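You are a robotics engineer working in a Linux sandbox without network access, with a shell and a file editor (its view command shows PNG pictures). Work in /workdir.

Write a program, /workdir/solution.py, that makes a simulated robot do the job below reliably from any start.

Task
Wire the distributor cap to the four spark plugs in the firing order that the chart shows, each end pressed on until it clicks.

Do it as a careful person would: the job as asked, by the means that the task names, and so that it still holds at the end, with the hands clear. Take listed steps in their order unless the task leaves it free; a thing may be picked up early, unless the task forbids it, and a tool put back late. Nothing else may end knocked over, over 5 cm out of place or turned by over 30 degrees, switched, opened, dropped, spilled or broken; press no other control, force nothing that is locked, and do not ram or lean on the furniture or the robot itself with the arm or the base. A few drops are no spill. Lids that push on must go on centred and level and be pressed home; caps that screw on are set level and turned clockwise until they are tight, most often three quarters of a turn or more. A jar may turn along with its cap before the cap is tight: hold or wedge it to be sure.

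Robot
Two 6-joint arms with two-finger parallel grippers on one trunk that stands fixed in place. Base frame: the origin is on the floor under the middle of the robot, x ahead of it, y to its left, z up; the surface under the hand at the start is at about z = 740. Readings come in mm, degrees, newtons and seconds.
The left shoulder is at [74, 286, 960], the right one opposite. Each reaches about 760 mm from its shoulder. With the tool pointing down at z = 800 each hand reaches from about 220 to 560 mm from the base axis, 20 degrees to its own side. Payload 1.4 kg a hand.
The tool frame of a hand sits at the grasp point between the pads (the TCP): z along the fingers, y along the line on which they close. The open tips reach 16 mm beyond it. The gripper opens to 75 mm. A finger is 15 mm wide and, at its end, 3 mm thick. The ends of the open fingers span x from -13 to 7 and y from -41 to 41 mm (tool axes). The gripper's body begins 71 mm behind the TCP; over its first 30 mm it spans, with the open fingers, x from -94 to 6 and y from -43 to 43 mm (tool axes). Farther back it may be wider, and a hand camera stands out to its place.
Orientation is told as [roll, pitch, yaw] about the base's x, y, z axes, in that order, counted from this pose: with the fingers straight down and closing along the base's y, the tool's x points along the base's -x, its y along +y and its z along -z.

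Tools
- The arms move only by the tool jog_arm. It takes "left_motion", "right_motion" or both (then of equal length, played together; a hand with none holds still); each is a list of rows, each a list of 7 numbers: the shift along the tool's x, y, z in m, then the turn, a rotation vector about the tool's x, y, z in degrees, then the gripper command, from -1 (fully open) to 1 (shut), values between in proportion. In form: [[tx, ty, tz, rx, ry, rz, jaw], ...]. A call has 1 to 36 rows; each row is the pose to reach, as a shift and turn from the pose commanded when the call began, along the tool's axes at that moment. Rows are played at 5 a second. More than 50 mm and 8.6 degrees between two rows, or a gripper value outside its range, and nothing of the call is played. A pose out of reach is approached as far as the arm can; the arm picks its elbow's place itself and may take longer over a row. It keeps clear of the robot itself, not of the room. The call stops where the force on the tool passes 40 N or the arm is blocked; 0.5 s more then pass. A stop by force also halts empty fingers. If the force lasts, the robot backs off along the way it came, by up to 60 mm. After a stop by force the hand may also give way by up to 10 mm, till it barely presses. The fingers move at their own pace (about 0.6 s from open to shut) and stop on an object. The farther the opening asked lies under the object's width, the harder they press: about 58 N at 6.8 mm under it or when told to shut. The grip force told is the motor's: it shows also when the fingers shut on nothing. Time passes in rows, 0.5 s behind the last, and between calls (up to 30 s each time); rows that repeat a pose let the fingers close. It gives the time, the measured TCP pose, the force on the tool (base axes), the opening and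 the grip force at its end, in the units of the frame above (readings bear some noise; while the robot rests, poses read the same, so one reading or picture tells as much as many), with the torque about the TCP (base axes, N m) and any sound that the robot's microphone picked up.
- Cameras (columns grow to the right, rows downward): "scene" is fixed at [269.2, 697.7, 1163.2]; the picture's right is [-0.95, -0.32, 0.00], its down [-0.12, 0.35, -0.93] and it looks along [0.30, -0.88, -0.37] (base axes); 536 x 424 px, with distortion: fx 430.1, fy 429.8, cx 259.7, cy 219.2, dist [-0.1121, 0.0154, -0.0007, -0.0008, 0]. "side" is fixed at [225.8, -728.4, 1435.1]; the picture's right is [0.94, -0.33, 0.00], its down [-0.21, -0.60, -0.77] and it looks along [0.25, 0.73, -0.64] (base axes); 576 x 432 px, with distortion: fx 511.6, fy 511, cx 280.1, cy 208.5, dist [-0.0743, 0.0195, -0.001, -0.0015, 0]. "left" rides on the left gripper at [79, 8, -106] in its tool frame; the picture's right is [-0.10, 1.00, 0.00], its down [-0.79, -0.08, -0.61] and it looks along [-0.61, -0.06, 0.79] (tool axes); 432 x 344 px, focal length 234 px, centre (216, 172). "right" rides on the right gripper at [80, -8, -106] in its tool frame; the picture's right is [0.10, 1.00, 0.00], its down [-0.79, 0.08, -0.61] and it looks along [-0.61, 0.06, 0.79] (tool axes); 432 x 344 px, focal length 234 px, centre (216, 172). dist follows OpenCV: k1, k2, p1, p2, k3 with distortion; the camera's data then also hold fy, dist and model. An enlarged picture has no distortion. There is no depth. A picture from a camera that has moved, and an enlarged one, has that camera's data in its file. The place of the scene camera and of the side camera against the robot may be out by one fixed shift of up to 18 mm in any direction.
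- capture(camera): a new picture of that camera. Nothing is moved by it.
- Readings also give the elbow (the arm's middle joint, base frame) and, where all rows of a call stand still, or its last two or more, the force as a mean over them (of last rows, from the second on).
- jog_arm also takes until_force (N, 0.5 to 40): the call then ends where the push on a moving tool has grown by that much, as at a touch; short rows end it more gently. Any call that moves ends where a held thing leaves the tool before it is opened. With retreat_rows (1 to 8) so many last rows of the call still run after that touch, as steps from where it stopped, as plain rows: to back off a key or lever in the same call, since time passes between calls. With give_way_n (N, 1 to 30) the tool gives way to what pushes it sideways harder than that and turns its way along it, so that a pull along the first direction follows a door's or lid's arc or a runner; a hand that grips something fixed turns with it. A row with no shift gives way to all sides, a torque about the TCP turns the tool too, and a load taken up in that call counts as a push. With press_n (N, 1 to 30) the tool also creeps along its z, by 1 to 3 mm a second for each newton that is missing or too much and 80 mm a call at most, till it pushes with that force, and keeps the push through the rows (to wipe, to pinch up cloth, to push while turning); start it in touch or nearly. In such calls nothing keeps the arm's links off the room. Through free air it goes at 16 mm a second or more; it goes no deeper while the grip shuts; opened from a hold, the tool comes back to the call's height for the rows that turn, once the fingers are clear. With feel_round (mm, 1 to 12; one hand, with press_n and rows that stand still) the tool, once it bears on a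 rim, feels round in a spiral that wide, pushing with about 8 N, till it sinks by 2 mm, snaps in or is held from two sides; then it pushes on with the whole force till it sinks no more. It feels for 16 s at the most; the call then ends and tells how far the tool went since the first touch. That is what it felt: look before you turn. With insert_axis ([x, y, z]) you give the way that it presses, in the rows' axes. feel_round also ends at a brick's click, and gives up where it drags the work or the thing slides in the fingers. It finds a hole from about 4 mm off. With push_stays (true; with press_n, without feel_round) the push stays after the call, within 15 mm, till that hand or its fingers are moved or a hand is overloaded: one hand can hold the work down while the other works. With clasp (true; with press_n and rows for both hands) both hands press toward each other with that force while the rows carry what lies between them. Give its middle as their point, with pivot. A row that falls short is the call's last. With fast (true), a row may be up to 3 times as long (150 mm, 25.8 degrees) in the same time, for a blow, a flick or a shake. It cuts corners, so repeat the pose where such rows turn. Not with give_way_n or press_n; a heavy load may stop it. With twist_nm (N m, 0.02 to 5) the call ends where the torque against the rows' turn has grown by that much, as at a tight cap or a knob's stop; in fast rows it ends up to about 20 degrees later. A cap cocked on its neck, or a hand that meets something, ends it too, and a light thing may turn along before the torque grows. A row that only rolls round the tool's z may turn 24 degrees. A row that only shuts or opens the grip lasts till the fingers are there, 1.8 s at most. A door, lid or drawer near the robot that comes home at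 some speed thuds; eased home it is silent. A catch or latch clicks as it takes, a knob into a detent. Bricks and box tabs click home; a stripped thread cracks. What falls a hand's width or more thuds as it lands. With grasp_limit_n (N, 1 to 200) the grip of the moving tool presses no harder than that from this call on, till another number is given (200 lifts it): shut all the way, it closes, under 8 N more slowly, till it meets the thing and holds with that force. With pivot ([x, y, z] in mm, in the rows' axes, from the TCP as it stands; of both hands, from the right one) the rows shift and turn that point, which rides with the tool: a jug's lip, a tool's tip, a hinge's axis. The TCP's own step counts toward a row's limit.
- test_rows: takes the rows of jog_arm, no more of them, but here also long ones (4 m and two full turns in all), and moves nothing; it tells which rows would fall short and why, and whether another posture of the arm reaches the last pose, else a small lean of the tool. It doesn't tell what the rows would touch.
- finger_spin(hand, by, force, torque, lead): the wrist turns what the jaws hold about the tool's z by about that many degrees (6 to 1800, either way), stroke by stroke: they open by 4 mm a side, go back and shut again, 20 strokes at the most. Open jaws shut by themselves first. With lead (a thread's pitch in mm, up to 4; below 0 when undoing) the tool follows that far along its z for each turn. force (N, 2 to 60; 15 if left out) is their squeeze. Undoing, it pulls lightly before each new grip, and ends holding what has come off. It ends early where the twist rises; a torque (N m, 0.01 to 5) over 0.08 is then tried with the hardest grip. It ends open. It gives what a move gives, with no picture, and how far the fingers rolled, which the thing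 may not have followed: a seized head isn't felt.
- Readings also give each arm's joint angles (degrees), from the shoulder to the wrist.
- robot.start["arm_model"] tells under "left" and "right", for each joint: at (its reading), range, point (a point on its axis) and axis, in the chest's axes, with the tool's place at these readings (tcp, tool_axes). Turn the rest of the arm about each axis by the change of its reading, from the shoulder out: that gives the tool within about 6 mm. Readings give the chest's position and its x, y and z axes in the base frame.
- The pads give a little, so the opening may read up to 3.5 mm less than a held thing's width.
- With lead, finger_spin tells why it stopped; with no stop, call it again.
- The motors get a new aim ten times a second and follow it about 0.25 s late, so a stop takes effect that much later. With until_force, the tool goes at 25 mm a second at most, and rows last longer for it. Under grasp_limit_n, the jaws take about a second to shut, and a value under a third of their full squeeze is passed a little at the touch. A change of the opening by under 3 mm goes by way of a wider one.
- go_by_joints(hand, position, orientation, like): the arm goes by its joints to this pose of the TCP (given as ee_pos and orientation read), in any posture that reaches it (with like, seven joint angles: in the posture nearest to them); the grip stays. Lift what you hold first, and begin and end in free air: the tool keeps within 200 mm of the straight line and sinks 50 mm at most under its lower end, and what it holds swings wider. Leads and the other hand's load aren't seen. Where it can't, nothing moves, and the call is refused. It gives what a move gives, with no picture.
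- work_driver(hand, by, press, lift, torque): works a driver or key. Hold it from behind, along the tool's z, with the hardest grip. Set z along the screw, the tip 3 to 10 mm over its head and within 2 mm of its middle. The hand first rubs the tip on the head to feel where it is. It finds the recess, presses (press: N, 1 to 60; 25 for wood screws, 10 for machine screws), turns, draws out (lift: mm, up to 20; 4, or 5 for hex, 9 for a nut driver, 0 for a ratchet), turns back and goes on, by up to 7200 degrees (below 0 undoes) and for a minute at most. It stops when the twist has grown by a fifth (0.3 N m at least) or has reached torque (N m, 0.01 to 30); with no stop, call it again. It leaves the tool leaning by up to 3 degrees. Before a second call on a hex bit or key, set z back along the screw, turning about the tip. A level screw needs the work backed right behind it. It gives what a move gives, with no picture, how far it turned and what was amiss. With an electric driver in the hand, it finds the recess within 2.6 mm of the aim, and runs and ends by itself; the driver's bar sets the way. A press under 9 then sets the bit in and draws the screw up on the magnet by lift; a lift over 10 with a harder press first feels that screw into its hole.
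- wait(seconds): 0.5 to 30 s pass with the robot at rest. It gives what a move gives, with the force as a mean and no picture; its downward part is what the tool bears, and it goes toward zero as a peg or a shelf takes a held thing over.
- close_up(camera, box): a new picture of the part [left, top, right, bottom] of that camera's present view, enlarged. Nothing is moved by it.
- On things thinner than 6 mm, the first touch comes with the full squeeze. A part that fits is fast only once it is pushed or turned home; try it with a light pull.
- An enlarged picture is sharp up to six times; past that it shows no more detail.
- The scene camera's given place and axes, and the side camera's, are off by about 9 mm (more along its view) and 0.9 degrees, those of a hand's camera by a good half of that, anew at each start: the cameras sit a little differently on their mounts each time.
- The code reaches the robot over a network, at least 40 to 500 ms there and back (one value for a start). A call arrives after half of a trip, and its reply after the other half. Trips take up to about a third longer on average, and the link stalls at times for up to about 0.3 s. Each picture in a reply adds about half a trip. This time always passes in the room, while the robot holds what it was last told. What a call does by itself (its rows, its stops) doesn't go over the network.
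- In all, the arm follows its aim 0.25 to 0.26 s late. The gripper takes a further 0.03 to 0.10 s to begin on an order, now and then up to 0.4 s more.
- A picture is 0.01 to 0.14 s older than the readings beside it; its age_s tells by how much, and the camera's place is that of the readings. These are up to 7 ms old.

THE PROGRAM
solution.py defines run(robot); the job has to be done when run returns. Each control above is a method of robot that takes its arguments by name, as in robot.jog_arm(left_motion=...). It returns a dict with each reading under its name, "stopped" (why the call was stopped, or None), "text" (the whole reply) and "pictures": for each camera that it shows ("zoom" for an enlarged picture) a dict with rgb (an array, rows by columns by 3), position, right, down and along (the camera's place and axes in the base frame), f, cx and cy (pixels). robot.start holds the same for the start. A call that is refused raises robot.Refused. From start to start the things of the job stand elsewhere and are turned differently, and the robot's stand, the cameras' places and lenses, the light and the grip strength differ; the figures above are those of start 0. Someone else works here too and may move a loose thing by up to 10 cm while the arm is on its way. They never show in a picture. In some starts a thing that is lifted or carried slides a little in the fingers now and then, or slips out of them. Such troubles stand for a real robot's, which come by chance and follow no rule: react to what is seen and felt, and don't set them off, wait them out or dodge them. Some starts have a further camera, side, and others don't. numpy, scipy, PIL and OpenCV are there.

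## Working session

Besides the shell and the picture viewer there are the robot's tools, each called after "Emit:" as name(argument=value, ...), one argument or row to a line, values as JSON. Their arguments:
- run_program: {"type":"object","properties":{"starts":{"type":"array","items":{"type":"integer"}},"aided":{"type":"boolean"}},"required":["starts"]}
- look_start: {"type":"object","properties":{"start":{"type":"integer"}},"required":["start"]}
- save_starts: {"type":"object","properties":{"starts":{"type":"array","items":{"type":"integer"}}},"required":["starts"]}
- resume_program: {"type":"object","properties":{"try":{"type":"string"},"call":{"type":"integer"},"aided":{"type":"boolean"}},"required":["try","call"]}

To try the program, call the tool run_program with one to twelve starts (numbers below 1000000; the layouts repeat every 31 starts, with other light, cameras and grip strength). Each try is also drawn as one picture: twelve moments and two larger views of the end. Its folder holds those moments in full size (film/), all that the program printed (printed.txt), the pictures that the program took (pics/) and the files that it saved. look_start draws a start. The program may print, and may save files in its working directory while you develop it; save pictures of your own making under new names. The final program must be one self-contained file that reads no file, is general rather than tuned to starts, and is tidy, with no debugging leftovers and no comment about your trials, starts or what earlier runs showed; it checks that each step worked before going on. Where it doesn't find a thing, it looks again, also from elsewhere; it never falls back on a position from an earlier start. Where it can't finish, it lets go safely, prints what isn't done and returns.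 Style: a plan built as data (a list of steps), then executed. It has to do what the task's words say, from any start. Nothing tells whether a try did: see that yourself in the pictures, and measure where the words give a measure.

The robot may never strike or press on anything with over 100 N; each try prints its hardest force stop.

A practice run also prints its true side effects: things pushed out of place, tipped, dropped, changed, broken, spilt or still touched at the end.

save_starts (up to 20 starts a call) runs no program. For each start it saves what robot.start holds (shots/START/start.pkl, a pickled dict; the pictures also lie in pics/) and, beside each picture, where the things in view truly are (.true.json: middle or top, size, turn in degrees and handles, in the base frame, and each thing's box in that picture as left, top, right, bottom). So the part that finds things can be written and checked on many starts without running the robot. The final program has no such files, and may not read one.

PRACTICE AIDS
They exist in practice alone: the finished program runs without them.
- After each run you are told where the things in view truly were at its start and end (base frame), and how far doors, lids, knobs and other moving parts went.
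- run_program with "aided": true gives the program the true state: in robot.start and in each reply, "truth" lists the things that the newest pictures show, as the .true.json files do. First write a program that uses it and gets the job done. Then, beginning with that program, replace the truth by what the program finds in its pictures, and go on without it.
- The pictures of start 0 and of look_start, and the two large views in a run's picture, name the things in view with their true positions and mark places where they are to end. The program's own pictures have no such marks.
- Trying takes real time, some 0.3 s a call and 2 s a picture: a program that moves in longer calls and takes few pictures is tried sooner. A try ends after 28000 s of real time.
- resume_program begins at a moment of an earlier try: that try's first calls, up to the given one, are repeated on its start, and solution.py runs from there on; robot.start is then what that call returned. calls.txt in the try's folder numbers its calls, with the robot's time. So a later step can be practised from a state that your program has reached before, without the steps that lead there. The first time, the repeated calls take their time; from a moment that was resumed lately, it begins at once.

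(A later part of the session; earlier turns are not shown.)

```bash
cd /workdir && cat dev/src/d_robot.py; cat dev/harness.py
```

```text
# ---------------------------------------------------------------- the robot

JOINTS = [0, 1, 3, 4, 5, 6]
STIFFNESS = np.array([80, 80, 80, 11, 10, 10.0])    # N m per radian
OPENING = 75.0
MOST_ROWS, LONGEST_STRIDE = 36, 41
NO_FORCE = np.zeros(3)


def strides_of(poses):
    """The sizes of the steps between poses, a degree counting as 5 mm."""
    return np.array([max(length(step[:3]), 5 * length(step[3:])) for step in map(step_of, inverse(poses[:-1]) @ poses[1:])])


def between(start, goal, shares):
    """Poses on the straight way from one pose to another."""
    step, shares = step_of(inverse(start) @ goal), np.asarray(shares)
    return start @ frame(turn(step[3:], shares), shares[..., None] * step[:3])


class Chain:
    """The joints of one arm: a swivel, three parallel hinges and a wrist of two joints."""

    def __init__(self, model, chest):
        self.home = np.array(model["at"])[JOINTS]
        self.limits = np.array(model["range"])[JOINTS]
        self.points = np.array(model["point"])[JOINTS] + chest
        self.axes = unit(np.array(model["axis"])[JOINTS])
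        self.tool = frame(squared_up(model["tool_axes"]), np.add(model["tcp"], chest))
        self.wrist = self.points[5] + self.axes[5] * dot(self.axes[5], self.points[4] - self.points[5])
        self.crook = angle_about(self.axes[2], *np.diff(self.points[1:4], axis=0))
        self.limits[2, 0] = self.home[2] - self.crook + 15

    def joint(self, k, change):
        rotation = turn(self.axes[k], change)
        return frame(rotation, self.points[k] - rotation @ self.points[k])

    def forward(self, angles):
        """The tool's pose, and a point and the direction of each joint's axis."""
        pose, points, axes = np.eye(4), [], []
        for k in range(6):
            pose = pose @ self.joint(k, angles[..., k] - self.home[k])
            points.append(place(pose, self.points[k]))
            axes.append(rotate(pose, self.axes[k]))
        return pose @ self.tool, np.stack(points, -2), np.stack(axes, -2)

    def solve(self, goal):
        """The joint angles that reach `goal`, limits aside; the arm is stretched where it is too far."""
        (base, shoulder, elbow, hinge), (swivel, across, _, _, tilt, roll) = self.points[:4], self.axes
        motion = goal @ inverse(self.tool)
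        first = angle_about(swivel, self.wrist - base, place(motion, self.wrist) - base)
        motion = self.joint(0, -first) @ motion
        new_roll = rotate(motion, roll)
        new_tilt = unit(np.cross(across, new_roll)) * np.sign(tilt @ np.cross(across, roll))
        total = angle_about(across, tilt, new_tilt)
        fifth = angle_about(new_tilt, across, new_roll) - angle_about(tilt, across, roll)
        reach = place(motion, self.wrist) + turn(across, total) @ (hinge - self.wrist) - shoulder
        upper, lower = elbow - shoulder, hinge - elbow
        cosine = (dot(reach, reach) - upper @ upper - lower @ lower) / (2 * length(upper) * length(lower))
        third = np.degrees(np.arccos(np.clip(cosine, -1, 1))) - self.crook
        second = angle_about(across, upper + turn(across, third) @ lower, reach)
        sixth = angle_about(new_roll, new_tilt, rotate(motion, tilt))
        return (self.home + np.stack([first, second, third, total - second - third, fifth, sixth], -1) + 180) % 360 - 180

    def loads(self, angles):
        """The torque of the arm's weight on each joint, in N m."""
        tool, points, axes = self.forward(angles)
        elbow, hinge, wrist = (points[..., k, :] for k in (2, 3, 4))
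        masses = [(elbow, 1.2, 2), ((elbow + hinge) / 2, 0.5, 3), (hinge, 0.4, 3), (wrist, 0.4, 4),
                  (place(tool, (-40, 0, -110)), 0.9, 6)]
        return sum(0.00981 * mass * dot(axes, np.cross(UP, centre[..., None, :] - points)) * (np.arange(6) < carriers)
                   for centre, mass, carriers in masses)

    def give(self, angles, force):
        """By how much the joints must be aimed past `angles` for the tool to push with `force`."""
        tool, points, axes = self.forward(angles)
        levers = np.cross(axes, tool[..., None, :3, 3] - points) / 1000
        return np.degrees(dot(levers, force[..., None, :]) / STIFFNESS)


class Rig:
    """Moves the arms and takes pictures, and learns from those how the arms differ from their readings.

    `state` holds the board's x, y, z and yaw, then for each arm the errors of its joints' readings,
    the joints' give under load and the step from the told to the true place of its camera.
    """

    ARM_DOUBT = [2.6] * 6 + [0.01, 0.2, 0.2, 0.5, 0.5, 0.5] + [4.5, 3, 5, 0.6, 0.6, 0.6]
    PLAY = scatter_of(1.3, 1.3, 1.3, 0.4, 0.4, 0.4)

    def __init__(self, robot):
        self.robot, self.reading = robot, robot.start
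        chest, pictures = np.array(robot.start["chest position"]), robot.start["pictures"]
        self.chains = {h: Chain(robot.start["arm_model"][h], chest) for h in HANDS}
        self.mounts = {h: inverse(self.told(h)) @ View(pictures[h]).pose for h in HANDS}
        self.balances = {h: white_balance(pictures[h]["rgb"]) for h in HANDS}
        self.openings = dict.fromkeys(HANDS, OPENING)
        self.aims = {}
        self.own = {"left": slice(4, 22), "right": slice(22, 40)}
        self.state = self.doubt = None

    def forget(self, x, y, yaw):
        """Begins anew from a rough place of the board."""
        self.state = np.r_[x, y, TABLE, yaw, np.zeros(36)]
        self.doubt = scatter_of(15, 15, 1.5, 2, *self.ARM_DOUBT * 2)
        for hand in HANDS:
            self.state[self.own[hand]][9:12] = 0.4

    def call(self, name, **arguments):
        try:
            reply = getattr(self.robot, name)(**arguments)
        except self.robot.Refused as refusal:
            raise Trouble(f"{name} was refused: {refusal}")
        if "left_ee_pos" in reply:
            self.reading = reply
        return reply

    def told(self, hand):
        roll, pitch, yaw = self.reading[hand + "_orientation"]
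        return tool_pose(self.reading[hand + "_ee_pos"], pitch, yaw, roll)

    def width(self, hand):
        return self.reading[hand + "_width"]

    def board(self, state=None):
        x, y, z, yaw = (self.state if state is None else state)[:4]
        return frame(turn(UP, yaw), (x, y, z))

    def mount(self, hand, state=None):
        return self.mounts[hand] @ nudge((self.state if state is None else state)[self.own[hand]][12:])

    def bend(self, hand, angles, state=None):
        """By how much the true joint angles exceed those read."""
        own = (self.state if state is None else state)[self.own[hand]]
        return own[:6] + own[6:12] * self.chains[hand].loads(angles)

    def angles(self, hand, state=None):
        """The true joint angles, as far as known."""
        read = self.chains[hand].solve(self.told(hand))
        return read + self.bend(hand, read, state)

    def tool(self, hand, state=None):
        return self.chains[hand].forward(self.angles(hand, state))[0]

    def aim(self, hand, angles, force=NO_FORCE):
        """The joint angles to command so that the arm takes true `angles` and pushes with `force`."""
        return angles - self.bend(hand, angles - self.bend(hand, angles)) + self.chains[hand].give(angles, force)

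    def play(self, paths, forces=NO_FORCE, touching=False):
        """Takes the tools through true poses, one a row, pushing with `forces`; returns what was heard.

        After a move that ends `touching` something, the next one starts from where this one aimed.
        """
        aims, commands = {}, {}
        for hand, path in paths.items():
            chain = self.chains[hand]
            aims[hand] = np.vstack([chain.solve(self.aims.pop(hand, self.told(hand))),
                                    np.clip(self.aim(hand, chain.solve(path), forces), *(chain.limits + (1, -1)).T)])
        strides = np.max([strides_of(self.chains[hand].forward(aim)[0]) for hand, aim in aims.items()], 0)
        counts = np.ceil(strides / LONGEST_STRIDE + 1e-6).astype(int)
        marks = np.concatenate([[0]] + [k + np.arange(1, count + 1) / count for k, count in enumerate(counts)])
        for hand, aim in aims.items():
            angles = np.array([np.interp(marks, np.arange(len(aim)), column) for column in aim.T]).T
            commands[hand] = self.chains[hand].forward(angles)[0]
        heard = ""
        for first in range(0, len(marks) - 1, MOST_ROWS):
            part = {hand: poses[first:first + MOST_ROWS + 1] for hand, poses in commands.items()}
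            reply = self.call("jog_arm", **{hand + "_motion": self.rows(hand, poses) for hand, poses in part.items()})
            heard += reply.get("heard", "")
            short = re.search(r"out of reach.*?\(row (\d+): (.*?); short by ([\d.]+) mm", reply["text"])
            if reply["stopped"] or short:
                break
        if not touching and (reply["stopped"] or short and first + int(short[1]) < len(marks) - 2):
            raise Trouble(reply["stopped"] or short[2])
        for hand, poses in part.items() if touching and not reply["stopped"] else ():
            self.aims[hand] = poses[-1]
            if short:
                before, asked = poses[int(short[1]) - 1:][:2]
                self.aims[hand] = between(asked, before, ramp(float(short[3]), 0, length((asked - before)[:3, 3]) + 0.1))
        return heard

    def rows(self, hand, poses):
        """The rows that lead from the first of some poses through the others."""
        steps = map(step_of, inverse(poses[0]) @ poses[1:])
        return [[*(step[:3] / 1000).tolist(), *step[3:].tolist(), 1 - 2 * self.openings[hand] / OPENING] for step in steps]

    def follow(self, ways, pace=36.0, touching=False):
        """Takes the tools along ways, at `pace` mm a row. `way(shares)` gives true poses for shares from 0 to 1."""
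        shares = np.linspace(0, 1, 41)
        gone = np.r_[0, np.cumsum(np.max([strides_of(way(shares)) for way in ways.values()], 0) + 1e-6)]
        marks = np.interp(np.linspace(0, gone[-1], int(gone[-1] / pace) + 2)[1:], gone, shares)
        self.play({hand: way(np.r_[marks, 1]) for hand, way in ways.items()}, touching=touching)

    def move(self, goals, pace=30.0, within=None, touching=False):
        """Moves the tools straight to true poses; with `within`, corrects until they are that near."""
        for _ in range(3):
            self.follow({hand: partial(between, self.tool(hand), goal) for hand, goal in goals.items()}, pace, touching)
            if within is None or all(length((self.tool(h) - goal)[:3, 3]) < within for h, goal in goals.items()):
                break

    def set_jaws(self, openings):
        self.openings.update(openings)
        self.play({hand: np.array([self.tool(hand)] * 2) for hand in openings})

    def view(self, hand, picture):
        return View(picture, self.tool(hand) @ self.mount(hand), self.balances[hand])

    def look(self, hand):
        return self.view(hand, self.call("capture", camera=hand)["pictures"][hand])

    def zoom(self, hand, point, times):
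        """An enlarged view round a point."""
        whole = self.view(hand, self.robot.start["pictures"][hand])
        half = whole.size / (2 * times)
        centre = np.clip(whole.project(point), half, whole.size - half)
        box = np.r_[centre - half, centre + half].round().astype(int).tolist()
        return self.view(hand, self.call("close_up", camera=hand, box=box)["pictures"]["zoom"])

    def sight(self, hand, views, shape, pose_at, play, enough):
        """Finds a known shape in a hand's views and learns from it; returns its pose as that hand sees it."""
        def seen_at(state):
            return inverse(self.tool(hand, state) @ self.mount(hand, state)) @ pose_at(state)

        expected = seen_at(self.state)
        slopes = np.zeros((6, len(self.state)))
        for k in np.r_[:4, self.own[hand]]:
            slopes[:, k] = step_of(seen_at(self.state + 0.01 * np.eye(len(self.state))[k]) @ inverse(expected)) / 0.01
        scatter = slopes @ self.doubt @ slopes.T + play
        moved = stepping(views[0].pose @ expected, views[0].pose)
        blur = np.clip(np.sqrt(np.diag(scatter)[3:].max()) * 5, 5, 20)
        step = search(shape, moved, views[0], scatter, np.r_[np.geomspace(blur, 2, int(4 + blur / 3)), 2])
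        step, left, support = fit(shape, moved, views[:1], scatter, (4, 3, 2), step)
        if len(views) > 1:
            step, left, support = fit(shape, moved, views, scatter, (6, 4, 3, 2, 2), step)
        if support < enough or step @ np.linalg.solve(scatter, step) > 40:
            return None
        gain = self.doubt @ slopes.T @ np.linalg.inv(scatter)
        self.state = self.state + gain @ step
        self.doubt = self.doubt - gain @ (scatter - left) @ gain.T
        for view in views:
            view.pose = self.tool(hand) @ self.mount(hand)
        return views[0].pose @ nudge(step) @ expected

    def sight_fingers(self, hand, view):
        play = scatter_of(0.3, 0.3, 0.3, 0.1, 0.1, 0.1)
        return self.sight(hand, [view], Fingers(), lambda state: self.tool(hand, state), play, 0.6)

    def sight_board(self, hand, views, wired=(), enough=0.25):
        return self.sight(hand, views, board_shape(wired), self.board, self.PLAY, enough)
import sys;sys.path.insert(0,'/workdir/dev')
from dbg import *
import traceback,os,shutil
SRC=open('/workdir/dev/sol.py').read()
G={'rob':None,'rig':None,'quiet':False,'n':0}
def n(): return len(G['rob'].log)-1
def live(): return len(G['rob'].log)>=len(G['rob'].old)-G.get('back',0)
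def say(*a): note(f'[{n()}]',*a)
def pic(tag,im):
    if live(): G['n']+=1;cv2.imwrite(f'd{n():03d}_{G["n"]:03d}_{tag}.jpg',im[:,:,::-1],[1,88])
def wrap(obj,name):
    def deco(f):
        old=getattr(obj,name)
        setattr(obj,name,lambda *a,**k:f(old,*a,**k))
    return deco
last={};CASES=[]
@wrap(Rig,'view')
def _(old,rig,hand,picture):
    v=old(rig,hand,picture);v.call=n();v.hand=hand;return v
@wrap(sol,'fit')
def _(old,*a,**k):
    r=old(*a,**k);last['fit']=r;return r
@wrap(sol,'minimise')
def _(old,cost,mean,*a,**k):
    t=time.process_time();r=old(cost,mean,*a,**k);say('  minimise',r.round(),'cost',round(float(cost(np.array(mean,float)[None])[0]),2),'->',round(float(cost(r[None])[0]),2),f'{time.process_time()-t:.1f}s');return r
def truth(kind=None):
    for _,_,r in G['rob'].log[::-1]:
        if 'truth' in r: return r['truth']
    return []
@wrap(sol,'locate')
def _(old,shape,view,guess,scatter,*a,**k):
    res=E,su=old(shape,view,guess,scatter,*a,**k);views=[view]
    who=sys._getframe(2).f_code.co_name
    if who=='<listcomp>':who=sys._getframe(3).f_code.co_name
    if who=='measure':who=sys._getframe(3).f_code.co_name
    if who=='near':who='look_closely'
    if who!='lying_ends':
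        rig=G['rig'];kind=next(k for k in KINDS if shape in(ENDS[k],HELD_ENDS[k]))
        CASES.append(dict(who=who,kind=kind,views=[(v.call,v.hand,v.pose.copy(),rig.balances[v.hand]) for v in views],guess=guess,found=E,support=su,tool=rig.tool(views[0].hand),board=rig.board()))
        say('  locate',who,round(su,2),'step',step_of(inverse(guess@shift(MIDDLE))@E@shift(MIDDLE)),'at',place(E,MIDDLE),'axis',E[:3,2].round(2).tolist())
        if live():pic(who,draw(views[-1],shape,E,1))
    return res
@wrap(Rig,'sight')
def _(old,rig,hand,views,shape,*a,**k):
    r=old(rig,hand,views,shape,*a,**k);say('  sight',hand,type(shape).__name__,r is not None,round(last['fit'][2],2),last['fit'][0])
    if live() and isinstance(shape,Shape):pic('board',draw(views[-1],shape,r if r is not None else rig.board(),1))
    return r
@wrap(Rig,'call')
def _(old,rig,name,**k):
    G['rig']=rig;r=old(rig,name,**k)
    m=re.search(r'out of reach.*?\(row (\d+): (.*?); short by ([\d.]+) mm',r.get('text',''))
    if m:say('  !! short',m.groups(),{a:len(b) for a,b in k.items()})
    if r.get('stopped') or r.get('heard'):say('  !!',r.get('stopped'),'| heard',r.get('heard'),'| w',r.get('left_width'),r.get('right_width'))
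    return r
def true_off(cyl,kind):
    rig=G['rig'];p=place(rig.board(),post_top(cyl,kind))
    T=[t for t in truth() if t['name'].startswith(kind)]
    if not T:return None
    t=min(T,key=lambda t:length(np.array(t['centre'])-p-10*UP));return t['centre'],t['tilt']
@wrap(Job,'line_up')
def _(old,job,cyl,kind,*a,**k):
    try: return old(job,cyl,kind,*a,**k)
    finally:
        h=STANCES[cyl][kind][0];H=job.holds[h].end
        say('  held',place(H,MIDDLE),'slant',round(angle_between(H[:3,2],-UP)),'tip',job.tip(cyl,kind),'true',true_off(cyl,kind),'bearing',job.bearings[kind])
@wrap(sol,'find_board')
def _(old,views):
    r=old(views);say('  rough',r[0],round(r[1],2));return r
@wrap(Mover,'force_for')
def _(old,m,hand,tool,push):
    r=old(m,hand,tool,push)
    if r[0].ndim==1:say('  force',r[0],round(float(r[1])))
    return r
@wrap(Job,'tip')
def _(old,job,cyl,kind):
    r=old(job,cyl,kind)
    if sys._getframe(2).f_code.co_name!='_':say('  tip',r)
    return r
@wrap(Job,'choose_end')
def _(old,job,cyl):
    r=old(job,cyl);h=STANCES[cyl][r[0]].hand;say('  chose',h,r[0],place(inverse(job.rig.board())@r[1],MIDDLE),'heading',round(heading(r[1][:3,2])),'cost',round(job.grip_on_table(h,r[1])[0],1));return r
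@wrap(Job,'lying_ends')
def _(old,job,view,kind):
    r=old(job,view,kind);say('  ends',kind,[(place(inverse(job.rig.board())@e,MIDDLE).round().tolist(),round(float(s),2)) for e,s in r]);return r
@wrap(sol,'room_beside')
def _(old,view,end):
    r=old(view,end);say('  room',np.array(r));return r
@wrap(sol,'triangulate')
def _(old,*a):
    r=old(*a);say('  tri',place(r[0],MIDDLE),r[0][:3,2].round(2).tolist(),'tilt',round(angle_between(r[0][:3,2],UP)),'miss',round(r[1],1));return r
@wrap(Job,'find_hanging_end')
def _(old,job,holder):
    m,a=hanging_end(job.rig.tool(holder),job.holds[holder]);say('  expect',m,a.round(2).tolist(),'true',[(t['name'][0],t['centre'],t['tilt']) for t in truth() if 'end' in t['name'] and t['centre'][2]>900])
    r=old(job,holder);say('  found',place(r,MIDDLE),r[:3,2].round(2).tolist());return r
@wrap(Job,'press')
def _(old,job,cyl,kind):
    r=old(job,cyl,kind);say('  SEATED',kind,job.tip(cyl,kind))
    if (cyl,kind) in G.get('fail',[]):G['fail'].remove((cyl,kind));raise Trouble('forced')
    return r
@wrap(Job,'shut_on')
def _(old,job,hand,kind,end,*a):
    say('  shut',hand,kind,'middle in tool',place(inverse(job.rig.tool(hand))@end,MIDDLE))
    try: return old(job,hand,kind,end,*a)
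    finally: say('  width',job.rig.width(hand),'slant',round(angle_between(job.holds[hand].end[:3,2],-UP)))
def step_wrap(name):
    @wrap(Job,name)
    def _(old,job,*a):
        if sys._getframe(2).f_code.co_name not in('execute','run'): return old(job,*a)
        say('==',name,a,'t',job.rig.reading['time'])
        try: r=old(job,*a)
        except Trouble as e:
            say('TROUBLE',name,a,e)
            raise
        if name=='find_the_board':say('  board',job.rig.state[:4])
        if name in G.get('snap',()) and live() and G['rob']._r is not None:
            P=G['rob']._r.start['pictures'];c='side' if 'side' in P else 'scene'
            pic('after_'+name,G['rob']._r.capture(camera=c)['pictures'][c]['rgb'])
        return r
for s in {p[0] for p in make_plan()}|{'recover','give_up'}:step_wrap(s)
def main(robot,run=None,upto=0,snap=(),fail=()):
    G['fail']=list(fail)
    rob=G['rob']=Tap(robot,run,upto);G['snap']=snap
    open('sol_used.txt','w').write(SRC)
    try: sol.run(rob)
    except StopIteration: pass
    except Exception: note(traceback.format_exc());print(traceback.format_exc()[-900:])
    finally:
        say('END t',G['rig'].reading['time']);rob.dump();pickle.dump(CASES,open('cases.pkl','wb'))
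```

```bash
cd /workdir && cat dev/src/b_vision.py dev/src/c_models.py
```

```text
# ---------------------------------------------------------------- pictures and shapes

def likeness(rgb, colour):
    """How well each pixel matches a named colour, from 0 to 1."""
    r, g, b = (rgb[..., k] + 3 for k in range(3))
    top, low = np.maximum(np.maximum(r, g), b), np.minimum(np.minimum(r, g), b)
    purity, hue = (top - low) / top, (g - b) / np.maximum(r - b, 1)
    if colour == "red":
        return ramp(r / g, 1.35, 1.7) * ramp(hue, 0.3, 0.2) * ramp(r, 14, 24)
    if colour == "orange":
        return ramp(r / g, 1.4, 1.7) * ramp(hue, 0.12, 0.2) * ramp(purity, 0.65, 0.77) * ramp(r, 25, 40)
    if colour == "orange dimmed":
        return np.maximum(likeness(rgb, "orange"), 0.5 * ramp(r / g, 1.55, 1.8) * ramp(r, 12, 20))
    if colour == "orange shaded":
        return np.maximum(likeness(rgb, "orange dimmed"), ramp(top, 60, 40))
    if colour == "yellow":
        return ramp(r / g, 1.55, 1.4) * ramp(g / b, 2.0, 2.7) * ramp(r, 12, 22)
    if colour == "blue":
        return ramp(b / r, 1.3, 1.8) * ramp(b, 18, 30)
    if colour == "white":
        return ramp(purity, 0.28, 0.16) * ramp(top, 60, 90)
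    if colour == "black":
        return ramp(top, 85, 60) * ramp(top - low, 26, 14)
    if colour == "grey":
        return ramp(top, 130, 95) * ramp(purity, 0.4, 0.25)
    if colour == "brass":
        return ramp(r / b, 1.3, 1.7)
    return np.ones_like(r)


def white_balance(rgb):
    """Gains that give the table, which fills much of the picture, its known colour."""
    r, g, b = (rgb[..., k] + 1.0 for k in range(3))
    table = (r > 60) & (r / g > 0.93) & (r / g < 1.3) & (g / b > 1.15) & (g / b < 1.6)
    return np.array([128, 117, 88]) / np.median(rgb[table], 0) if table.mean() > 0.05 else np.ones(3)


class View:
    """A picture with its lens; `pose` takes camera axes to the world."""

    def __init__(self, picture, pose=None, balance=1.0):
        rgb = cv2.GaussianBlur(picture["rgb"].astype(np.float32) * np.float32(balance), (0, 0), 0.7)
        self.glare = cv2.GaussianBlur(ramp(np.float32(picture["rgb"].min(2)), 205, 225), (0, 0), min(picture["f"] / 30, 20))
        self.rgb = np.maximum(rgb - 40 * self.glare[..., None], 0)
        self.size = np.array(self.rgb.shape[1::-1])
        self.focal = np.array([picture["f"], picture.get("fy", picture["f"])])
        self.centre = np.array([picture["cx"], picture["cy"]]) - 0.5
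        self.dist = np.array(picture.get("dist", np.zeros(5)), float)
        told = frame(squared_up([picture[k] for k in ("right", "down", "along")]), picture["position"])
        self.pose = told if pose is None else pose

    def project(self, points):
        local = (points - self.pose[:3, 3]) @ self.pose[:3, :3]
        flat = local[..., :2] / np.maximum(local[..., 2:], 1e-3)
        r2 = np.minimum((flat ** 2).sum(-1, keepdims=True), 2)
        return flat * (1 + self.dist[0] * r2 + self.dist[1] * r2 ** 2) * self.focal + self.centre

    def rays(self, pixels):
        flat = seen = (np.asarray(pixels, float) - self.centre) / self.focal
        for _ in range(4 if self.dist.any() else 0):
            r2 = (flat ** 2).sum(-1, keepdims=True)
            flat = seen / (1 + self.dist[0] * r2 + self.dist[1] * r2 ** 2)
        return np.concatenate([flat, np.ones_like(flat[..., :1])], -1) @ self.pose[:3, :3].T

    def shows(self, pixels, margin=0):
        return ((pixels >= margin) & (pixels <= self.size - 1 - margin)).all(-1)

    def colours(self, pixels):
        table = np.clip(pixels, -9, 9999).astype(np.float32).reshape(-1, pixels.shape[-2], 2)
        found = cv2.remap(self.rgb, table, None, cv2.INTER_LINEAR, borderMode=cv2.BORDER_REPLICATE)
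        return found.reshape(pixels.shape[:-1] + (3,))

    def read(self, image, pixels):
        """The values of an image of this view's size at pixels; zero outside."""
        column, row = np.moveaxis(np.clip(pixels + 0.5, 0, self.size - 1).astype(int), -1, 0)
        return image[row, column] * self.shows(pixels)

    def edge_profile(self, pixels, normals, colours, reach):
        """Along each normal, pixel by pixel, how much it looks like the border of that colour."""
        steps = np.arange(-reach - 4, reach + 5)
        line = pixels[:, None] + steps[:, None] * normals[:, None]
        rgb = self.colours(line)
        tone = rgb ** 0.75
        slope = np.linalg.norm(tone[:, 2:] - tone[:, :-2], axis=-1)
        match = np.zeros(rgb.shape[:2])
        for colour in set(colours):
            match[colours == colour] = likeness(rgb[colours == colour], colour)
        inner = np.max([match[:, 2:-6], match[:, 1:-7], match[:, :-8]], 0)
        outer = np.minimum(match[:, 6:-2], match[:, 7:-1])
        cable = likeness(rgb, "yellow")
        cable[np.isin(colours, ("brass", "yellow", "orange dimmed"))] = 0
        clear = 1 - np.maximum(cable[:, 2:-6], cable[:, 6:-2])
        before, here, after = slope[:, 2:-4], slope[:, 3:-3], slope[:, 4:-2]
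        peak = (here >= before) & (here > after) & self.shows(line[:, 4:-4], 2)
        score = peak * ramp(here, 0.7, 2.5) * (here / (here + 3)) * inner * (1 - 0.6 * outer) * clear
        exact = steps[4:-4] + 0.5 * (after - before) / np.maximum(2 * here - before - after, 1e-3)
        return score, exact


class Shape:
    """A rigid body made of upright cone sections and boxes, each of one colour.

    A piece whose colour begins with a dash hides what is behind it, but its own outline is not used.
    """

    def __init__(self, turned, boxes=()):
        cones = [(colour, (x, y, z0, z1, r0, r1)) for colour, (x, y), profile in turned
                 for (z0, r0), (z1, r1) in zip(profile, profile[1:]) if z1 > z0]
        self.cones = np.array([c for _, c in cones], float).reshape(-1, 6)
        self.boxes = np.array([b for _, *b in boxes], float).reshape(-1, 2, 3)
        names = [c for c, _ in cones] + [b[0] for b in boxes] + ["-none"]
        self.colours = np.array([name.lstrip("-") for name in names])
        self.outlined = self.colours == names
        self.paints = np.array([colour.split()[0] for colour in self.colours])

    def hit(self, eye, rays):
        """Index of the piece that each ray meets first, or -1."""
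        x, y, z0, z1, r0, r1 = self.cones.T
        dx, dy, dz = (rays[:, k:k + 1] + 1e-9 for k in range(3))
        ox, oy, taper = eye[0] - x, eye[1] - y, (r1 - r0) / (z1 - z0)
        radius = r0 + taper * (eye[2] - z0)
        a = dx ** 2 + dy ** 2 - (taper * dz) ** 2
        b = ox * dx + oy * dy - radius * taper * dz
        root = b ** 2 - a * (ox ** 2 + oy ** 2 - radius ** 2)
        t = (-b - np.sqrt(np.maximum(root, 0))) / a
        z = eye[2] + t * dz
        depth = np.where((root > 0) & (t > 0) & (z > z0) & (z < z1), t, np.inf)
        for level, r in ((z0, r0), (z1, r1)):
            t = (level - eye[2]) / dz
            depth = np.minimum(depth, np.where((t > 0) & (np.hypot(ox + t * dx, oy + t * dy) < r), t, np.inf))
        t = (self.boxes - eye) / (rays[:, None, None] + 1e-9)
        enter, leave = t.min(2).max(-1), t.max(2).min(-1)
        depth = np.c_[depth, np.where((enter < leave) & (enter > 0), enter, np.inf)]
        return np.where(np.isfinite(depth.min(1)), depth.argmin(1), -1)

    def curves(self, eye, gap):
        """Points, tangents and pieces of all curves that may show as an outline from `eye`."""
        found = []

        def line(piece, a, b):
            count = int(np.linalg.norm(b - a) / (gap * np.linalg.norm((a + b) / 2 - eye)) + 0.5)
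            along = (np.arange(count)[:, None] + 0.5) / max(count, 1)
            found.append((a + along * (b - a), np.tile(unit(b - a), (count, 1)), np.full(count, piece)))

        for piece, (x, y, z0, z1, r0, r1) in enumerate(self.cones):
            for z, r in ((z0, r0), (z1, r1)):
                count = int(2 * np.pi * r / (gap * np.linalg.norm(eye - (x, y, z)))) + 1
                angle = np.arange(count) * 2 * np.pi / count
                cos, sin, zero = np.cos(angle), np.sin(angle), np.zeros(count)
                found.append((np.c_[x + r * cos, y + r * sin, z + zero], np.c_[-sin, cos, zero], np.full(count, piece)))
            graze = (r0 + (r1 - r0) * (eye[2] - z0) / (z1 - z0)) / np.hypot(eye[0] - x, eye[1] - y)
            for side in (-1, 1) if abs(graze) < 1 else ():
                angle = np.arctan2(eye[1] - y, eye[0] - x) + side * np.arccos(graze)
                out = np.array([np.cos(angle), np.sin(angle), 0])
                line(piece, (x, y, z0) + r0 * out, (x, y, z1) + r1 * out)
        for piece, box in enumerate(self.boxes, len(self.cones)):
            for corner in np.ndindex(2, 2, 2):
                for axis in np.flatnonzero(np.array(corner) == 0):
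                    line(piece, box[corner, (0, 1, 2)], box[corner + (np.arange(3) == axis), (0, 1, 2)])
        return [np.concatenate(part) for part in zip(*found)]

    def outline(self, view, pose, spacing=5):
        """Visible outline points in the shape's frame, their outward picture normals and colours."""
        back = inverse(pose)
        eye = place(back, view.pose[:3, 3])
        points, tangents, pieces = self.curves(eye, spacing / view.focal[0])
        pixels = view.project(place(pose, points))
        along = view.project(place(pose, points + 0.2 * tangents)) - pixels
        scale = 0.2 * view.focal[0] / np.linalg.norm(points - eye, axis=1)
        keep = view.shows(pixels, 3) & (np.linalg.norm(along, axis=1) > 0.3 * scale)
        keep &= self.outlined[pieces]
        points, pieces, pixels = points[keep], pieces[keep], pixels[keep]
        normals = unit(along[keep]) @ np.array([[0, 1], [-1, 0]])
        one, other = (self.hit(eye, view.rays(pixels + s * normals) @ back[:3, :3].T) for s in (-0.3, 0.3))
        inward = (one == pieces) & (self.paints[other] != self.paints[pieces])
        outward = (other == pieces) & (self.paints[one] != self.paints[pieces])
        on_cable = self.colours[np.where(inward, other, one)] == "yellow"
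        normals[inward == on_cable] *= -1
        keep = inward | outward
        return points[keep], normals[keep], np.where(on_cable, "yellow", self.colours[pieces])[keep]


def match_edges(view, world, normals, colours, reach):
    """For outline points, the offset in pixels to the likeliest edge and how much it counts."""
    score, exact = view.edge_profile(view.project(world), normals, colours, reach)
    best = (score * np.exp(-0.5 * (exact / (0.8 * reach)) ** 2)).argmax(1)
    rows = np.arange(len(best))
    return exact[rows, best], ramp(score[rows, best], 0.05, 0.4)


def fit(shape, moved, views, scatter, reaches, step=np.zeros(6)):
    """Fits a shape's outline to views. `moved(step)` is its pose, `scatter` the prior covariance of the step.

    Returns the step, its covariance and the share of the outline that lies on edges.
    """
    prior = np.linalg.inv(scatter)
    for reach in reaches:
        terms = []
        for view in views:
            points, normals, colours = shape.outline(view, moved(step))
            if len(points):
                world = place(moved(step), points)
                offset, weight = match_edges(view, world, normals, colours, reach)
                terms.append((view, points, normals, (view.project(world) * normals).sum(1) + offset, weight))
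        if not terms:
            return step, scatter, 0.0
        found = np.concatenate([t[4] for t in terms])

        def misses(by):
            at = moved(by)
            return np.concatenate([(v.project(place(at, p)) * n).sum(1) - goal for v, p, n, goal, _ in terms])

        for width in (0.5, 0.35, 0.25, 0.2):
            miss = misses(step)
            slopes = np.array([(misses(step + 0.01 * e) - miss) / 0.01 for e in np.eye(6)]).T
            noise = max(0.6, width * reach)
            weight = found / (1 + (miss / noise) ** 2) ** 2 / (2 * noise) ** 2
            certainty = slopes.T @ (slopes * weight[:, None]) + prior
            step = step - np.linalg.solve(certainty, slopes.T @ (weight * miss) + prior @ step)
    return step, np.linalg.inv(certainty), (found * (np.abs(misses(step)) < 1.2)).mean()


def search(shape, moved, view, scatter, blurs):
    """Rough placing of a shape: random steps, narrowed to those whose outline parts the colours best."""
    chance = np.random.default_rng(0)
    mean, spread, prior = np.zeros(6), 1.7 * scatter, np.linalg.inv(scatter)
    likes = {colour: likeness(view.rgb, colour) for colour in set(shape.colours) - {"other", "metal", "none"}}
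    for blur in blurs:
        trials = chance.multivariate_normal(mean, spread, 800)
        points, normals, colours = shape.outline(view, moved(mean), 7)
        pixels = view.project(place(moved(mean), points))
        slopes = np.array([view.project(place(moved(mean + 0.1 * e), points)) - pixels for e in np.eye(6)]) / 0.1
        at = pixels + np.tensordot(trials - mean, slopes, 1)
        score, count = np.zeros(len(trials)), 1
        for colour in likes.keys() & set(colours):
            own, soft = colours == colour, cv2.GaussianBlur(likes[colour], (0, 0), 0.6 * blur)
            inner, outer = (cv2.remap(soft, (at[:, own] + s * normals[own]).astype(np.float32), None,
                                      cv2.INTER_LINEAR, borderMode=cv2.BORDER_REPLICATE) for s in (-blur, blur))
            score, count = score + (inner - outer).sum(1), count + own.sum()
        best = trials[np.argsort(0.002 * (trials @ prior * trials).sum(1) - score / count)[:40]]
        mean, spread = best.mean(0), 1.5 * np.cov(best.T) + 0.0004 * scatter
    return mean


def stepping(pose, pivot):
    """The poses that `pose` takes when steps are made in the axes of `pivot`."""
    rest = inverse(pivot) @ pose
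    return lambda step: pivot @ nudge(step) @ rest
# ---------------------------------------------------------------- the things of the job

class Fingers:
    """The outline of the open fingers as their own hand's camera sees it."""

    colours = np.array(["grey"])
    line = np.array([[-43.5, 37.5, -43.6], [-26.0, 37.5, -16.3], [-11.4, 37.5, 5.6], [2.6, 37.5, 16.0],
                     [6.0, 40.2, 16.0], [9.0, 40.1, 5.0], [6.6, 44.1, -8.0], [9.4, 45.7, -22.0],
                     [8.5, 52.8, -36.0], [8.6, 58.5, -50.0]])

    def outline(self, view, pose, spacing=3):
        points, normals = [], []
        for side in (1, -1):
            line = self.line * [1, side, 1]
            pixels = view.project(place(pose, line))
            for a, b, u, v in zip(line, line[1:], pixels, pixels[1:]):
                count = max(1, int(length(v - u) / spacing))
                points.append(a + (np.arange(count)[:, None] + 0.5) / count * (b - a))
                normals.append(np.tile(side * unit(v - u) @ np.array([[0, -1], [1, 0]]), (count, 1)))
        points = np.concatenate(points)
        return points, np.concatenate(normals), np.repeat(self.colours, len(points))


# A lead end's frame has its origin at the open tip and z toward the cable. Profiles are (z, radius).
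MIDDLE = np.array([0, 0, 23.0])
PIN = ("brass", [(0, 2.4), (2, 3.75), (12.75, 3.75)])
CABLE = [("yellow", [(46, 3.5), (53, 3.5)]), ("-yellow", [(53, 3.5), (62, 3.5)])]
END_PARTS = {"black": [PIN, ("black", [(12.75, 8.35), (34.3, 8.35), (47, 4.85)]), *CABLE],
             "orange": [("orange dimmed", [(0, 8.8), (31.4, 8.8), (46, 4.75)]), *CABLE]}
# Between the fingers an end's flanks are hidden, and its top lies in their shadow.
HELD_PARTS = {
    "black": [PIN, ("black", [(12.75, 8.35), (13.5, 8.35)]), ("-black", [(13.5, 8.35), (34.3, 8.35), (39, 7.05)]),
              ("black", [(39, 7.05), (47, 4.85)]), *CABLE],
    "orange": [("orange dimmed", [(0, 8.8), (11, 8.8)]), ("-orange", [(11, 8.8), (31.4, 8.8), (36, 7.52)]),
               ("orange shaded", [(36, 7.52), (46, 4.75)]), *CABLE]}
ENDS, HELD_ENDS = ({kind: Shape([(colour, (0, 0), profile) for colour, profile in parts[kind]]) for kind in KINDS}
                   for parts in (END_PARTS, HELD_PARTS))
# Places (sideways, along) that are on an end, beside it and on its cable.
PROBES = {
    "black": (np.r_[grid((-5, 0, 5), (17, 23, 30)), grid((0,), (37, 42))],
              np.r_[grid((-13, 13), (17, 25, 33)), grid((-8, 8), (6,)), grid((-10, 10), (43,)), grid((0,), (53,))],
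              grid((0,), (53, 60, 68))),
    "orange": (np.r_[grid((-5.5, 0, 5.5), (4, 12, 20, 28)), grid((0,), (35, 41))],
               np.r_[grid((-13, 13), (4, 14, 24)), grid((-5, 0, 5), (-7,)), grid((-10, 10), (42,)), grid((0,), (53,))],
               grid((0,), (53, 60, 68)))}

# The board's frame has its origin on the table under the cap, x away from the plugs and y to the left.
# As the chart shows, the towers follow the firing order clockwise from the white collar.
FIRING_ORDER = (1, 3, 4, 2)
TOWERS = dict(zip(FIRING_ORDER, [(-23.0, -23.0), (-23.0, 23.0), (23.0, 23.0), (23.0, -23.0)]))
PLUGS = {number: (-135.2, 130.0 - 52 * number) for number in FIRING_ORDER}
POSTS = {"black": TOWERS, "orange": PLUGS}
POST_TOP = {"black": 130.6, "orange": 80.0}
SEATED_DEPTH = {"black": 12.4, "orange": 20.5}
BOARD_PARTS = (
    [("red", (0, 0), [(74.7, 42.65), (82, 42.65), (85, 40.2), (104, 39.4), (107.5, 36.1), (108.1, 35)]),
     ("white", TOWERS[1], [(110.3, 9.28), (118.1, 9.28)]),
     ("-other", (0, 0), [(34, 13), (50, 13), (60, 40), (74.7, 40)]),
     ("-other", (0, 0), [(108, 7), (118, 7)]),
     ("black", (81, -75), [(6, 25.3), (60.5, 25.3)])]
    + [("red", at, [(106.1, 8.15), (POST_TOP["black"], 7.2)]) for at in TOWERS.values()]
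    + [part for at in PLUGS.values() for part in (
        ("-other", at, [(24.2, 9.5), (39.6, 9)]),
        ("white", at, [(39.6, 5.76), (70, 4.96), (71.8, 4.4)]),
        ("metal", at, [(71.8, 2.55), (POST_TOP["orange"], 2.55)]))])
BOARD_BOXES = [("blue", (-174.8, -124.6, 0), (115, 124.6, 6)), ("-other", (-170, -106, 6), (-120, 106, 24.2)),
               ("-other", (-26, -26, 6), (26, 26, 34)), ("white", (-170.9, -103.7, 24.2), (-150.1, 103.7, 24.3))]
# What the hands keep clear of: table, plate, rail, plugs, cap, coil and chart.
SOLIDS = [((-400, -500, -500), (500, 500, -10)), ((-175, -125, 0), (115, 125, 6)), ((-171, -106, 0), (-120, 106, 25)),
          ((-145, -88, 0), (-125, 88, 80)), ((-38, -38, 0), (38, 38, 125)), ((55, -101, 0), (107, -10, 140)),
          ((130, -170, 0), (400, 260, 280))]
# The higher bench at the right, from the board's origin but in the base's axes.
BENCH = ((-500, -900, 90), (500, -362, 148))
ARCH_HEIGHT = 265


def post_top(cylinder, kind):
    return np.r_[POSTS[kind][cylinder], POST_TOP[kind]]


def board_shape(wired):
    """The board with the ends of these cylinders' leads on their posts."""
    return Shape(BOARD_PARTS + [
        ("-other", POSTS[kind][cylinder], [(z + POST_TOP[kind] - SEATED_DEPTH[kind], r) for z, r in profile])
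        for cylinder in wired for kind in KINDS for _, profile in END_PARTS[kind]], BOARD_BOXES)


def board_score(view, poses):
    """How well a view shows the board's colours at each of several poses."""
    ring = np.array([[-186, -137, 0], [127, -137, 0], [127, 137, 0], [-186, 137, 0], [-186, -137, 0]])
    probes = [("blue", grid(range(-110, 110, 20), range(-110, 111, 20), (6,)), 1.0),
              ("blue", np.concatenate([np.linspace(a, b, 14) for a, b in zip(ring, ring[1:])]), -1.0),
              ("white", np.linspace((-158, -95, 23), (-158, 95, 23), 12), 0.4),
              ("red", grid((-22, 0, 22), (-22, 0, 22), (92, 102)), 0.5)]
    return sum(weight * view.read(cv2.GaussianBlur(likeness(view.rgb, colour), (0, 0), 1.5),
                                  view.project(place(poses[:, None], points))).mean(1)
               for colour, points, weight in probes)


def find_board(views):
    """The board's rough x, y and yaw on the table, and how well the views bear it out."""
    best = np.array([500.0, -80, 0])
    for spans, gaps in (((200, 260, 32), (20, 20, 8)), ((20, 20, 8), (5, 5, 2))):
        trials = best + grid(*[range(-span, span + 1, gap) for span, gap in zip(spans, gaps)])
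        poses = frame(turn(UP, trials[:, 2]), trials * [1, 1, 0] + TABLE * UP)
        scores = sum(board_score(view, poses) for view in views) / len(views)
        best = trials[scores.argmax()]
    return best, scores.max()


def end_pose(middle, axis, facing=None):
    """The frame of an end; its x axis comes as near to `facing` as it can, by default to straight down."""
    facing = 0.01 * X_AXIS - UP if facing is None else facing
    across = unit(np.cross(axis, facing))
    axis = np.broadcast_to(axis, across.shape)
    return frame(np.stack([np.cross(across, axis), across, axis], -1), middle - MIDDLE[2] * axis)


def spot(view, kind, depths, axes):
    """Rough poses of what looks like ends of one kind in a view. `depths(rays)` and `axes` are what is tried."""
    boot = likeness(view.rgb, kind)
    cable = np.maximum(likeness(view.rgb, "yellow"), ramp(view.glare, 0.2, 0.5) * (1 - boot))
    near_cable = cv2.distanceTransform((cable < 0.5).astype(np.uint8), cv2.DIST_L2, 3) < 0.2 * view.focal[0]
    pixels = np.argwhere((cv2.erode(boot, np.ones((3, 3))) > 0.4) & near_cable)[:, ::-1]
    pixels = pixels[(pixels % int(1 + np.sqrt(len(pixels) / 2500)) == 0).all(1)]
    rays, cable = view.rays(pixels), cv2.dilate(cable, np.ones((3, 3)))
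    middles = (view.pose[:3, 3] + rays[:, None] * depths(rays)[..., None]).reshape(-1, 3)
    at, scores = view.project(middles), []
    for axis in axes:
        across = unit(np.cross(axis, middles - view.pose[:3, 3]))
        spans = np.stack([view.project(middles + across) - at, view.project(middles + axis) - at], 1)
        on, beside, behind = (view.read(image, at[:, None] + (probes - MIDDLE[1:]) @ spans).mean(1)
                              for image, probes in zip((boot, boot, cable), PROBES[kind]))
        scores.append(on ** 2 * (1 - beside) ** 2 * (0.2 + 0.8 * behind))
    scores, choice, found = np.max(scores, 0), np.argmax(scores, 0), []
    while len(scores) and scores.max() > 0.4:
        best = scores.argmax()
        found.append(end_pose(middles[best], axes[choice[best]]))
        for spot_at in view.project(place(found[-1], grid((0,), (0,), (8, 23, 38)))):
            scores[length(at - spot_at) < 15 * view.focal[0] / length(middles[best] - view.pose[:3, 3])] = 0
    return found


def spot_lying(view, kind):
    def depths(rays):
        return (TABLE + 9 - view.pose[2, 3]) / np.minimum(rays[:, 2:], -0.2)

    return spot(view, kind, depths, turn(UP, np.arange(0, 360, 10)) @ X_AXIS)


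def spot_hanging(view, kind, near):
    depth = place(inverse(view.pose), near)[2] * np.array([0.68, 0.78, 0.89, 1, 1.12, 1.26, 1.42])
    axes = np.concatenate([turn(view.pose[:3, 2], np.arange(-50, 51, 10)) @ turn(view.pose[:3, 0], lean) @ UP
                           for lean in (-25, 0, 25)])
    return spot(view, kind, lambda rays: depth, axes)


def doubt_of(end, view, across, depth, tilt):
    """The covariance of an end's pose, in its own axes, with more doubt along the line of sight."""
    sight = np.r_[unit(place(inverse(end), view.pose[:3, 3]) - MIDDLE), 0, 0, 0]
    return scatter_of(across, across, across, tilt, tilt, 0.01) + depth ** 2 * np.outer(sight, sight)


def locate(shape, view, guess, doubt):
    """Fits an end near a guess; returns its pose and the share of its outline that was seen."""
    size = view.focal[0] / length(place(guess, MIDDLE) - view.pose[:3, 3])
    for scatter in (doubt, doubt / 4):
        moved = stepping(guess, guess @ shift(MIDDLE))
        blur = np.clip(size * np.sqrt(np.linalg.eigvalsh(scatter[:3, :3])[1]), 4, 16)
        step = search(shape, moved, view, scatter, np.r_[np.geomspace(blur, 2, 7), 2])
        step, _, support = fit(shape, moved, [view], scatter, (4, 3, 2), step)
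        guess = moved(step)
    return guess, support


def measure(shapes, kind, view, guess, doubt):
    """Locates an end from close by.

    An orange end has the same outline whether it leans to the camera or away from it; its dark mouth tells which.
    """
    end, support = locate(shapes[kind], view, guess, doubt)
    tip, axis, sight = end[:3, 3], end[:3, 2], unit(view.pose[:3, 3] - end[:3, 3])
    probes = tip + grid((-3, 0, 3), (0, 4.5)) @ np.array([unit(np.cross(axis, sight)), axis])
    mouth, flank = view.colours(view.project(probes))[:, 0].reshape(3, 2).mean(0)
    if kind == "orange" and dot(sight, axis) > 0 and mouth < 0.85 * flank:
        axis = axis - 2 * sight * dot(sight, axis)
        return locate(shapes[kind], view, end_pose(tip + MIDDLE[2] * axis, axis, end[:3, 0]), doubt / 4)
    return end, support


def triangulate(eye, end, other_eye, other_end):
    """One pose from two fits of an end by different cameras, and by how much they disagree."""
    middle, other_middle = place(end, MIDDLE), place(other_end, MIDDLE)
    ray, other_ray = unit(middle - eye), unit(other_middle - other_eye)
    along = np.linalg.lstsq(np.c_[ray, -other_ray], other_middle - middle, rcond=None)[0]
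    miss = length(middle + along[0] * ray - other_middle - along[1] * other_ray) + length(along) / 3
    normals = unit(np.cross([ray, other_ray], [end[:3, 2], other_end[:3, 2]]))
    axis = np.linalg.solve(normals.T @ normals + 0.01 * np.eye(3), end[:3, 2] + other_end[:3, 2])
    return end_pose(middle + along[0] * ray, unit(axis)), miss


def room_beside(view, end):
    """How far to its left and right a finger can come down beside a lying end."""
    taken = np.max([likeness(view.rgb, colour) for colour in ("black", "orange", "yellow")], 0)
    offsets, found = np.arange(12, 46), []
    for side in (1, -1):
        probes = place(end, grid((2,), side * offsets, range(10, 40, 5)))
        blocked = view.read(taken, view.project(probes)).reshape(len(offsets), -1).mean(1) > 0.3
        found.append(np.clip((9 + np.r_[offsets[blocked], 60][0]) / 2 - 2, 10.5, 25))
    return found
```

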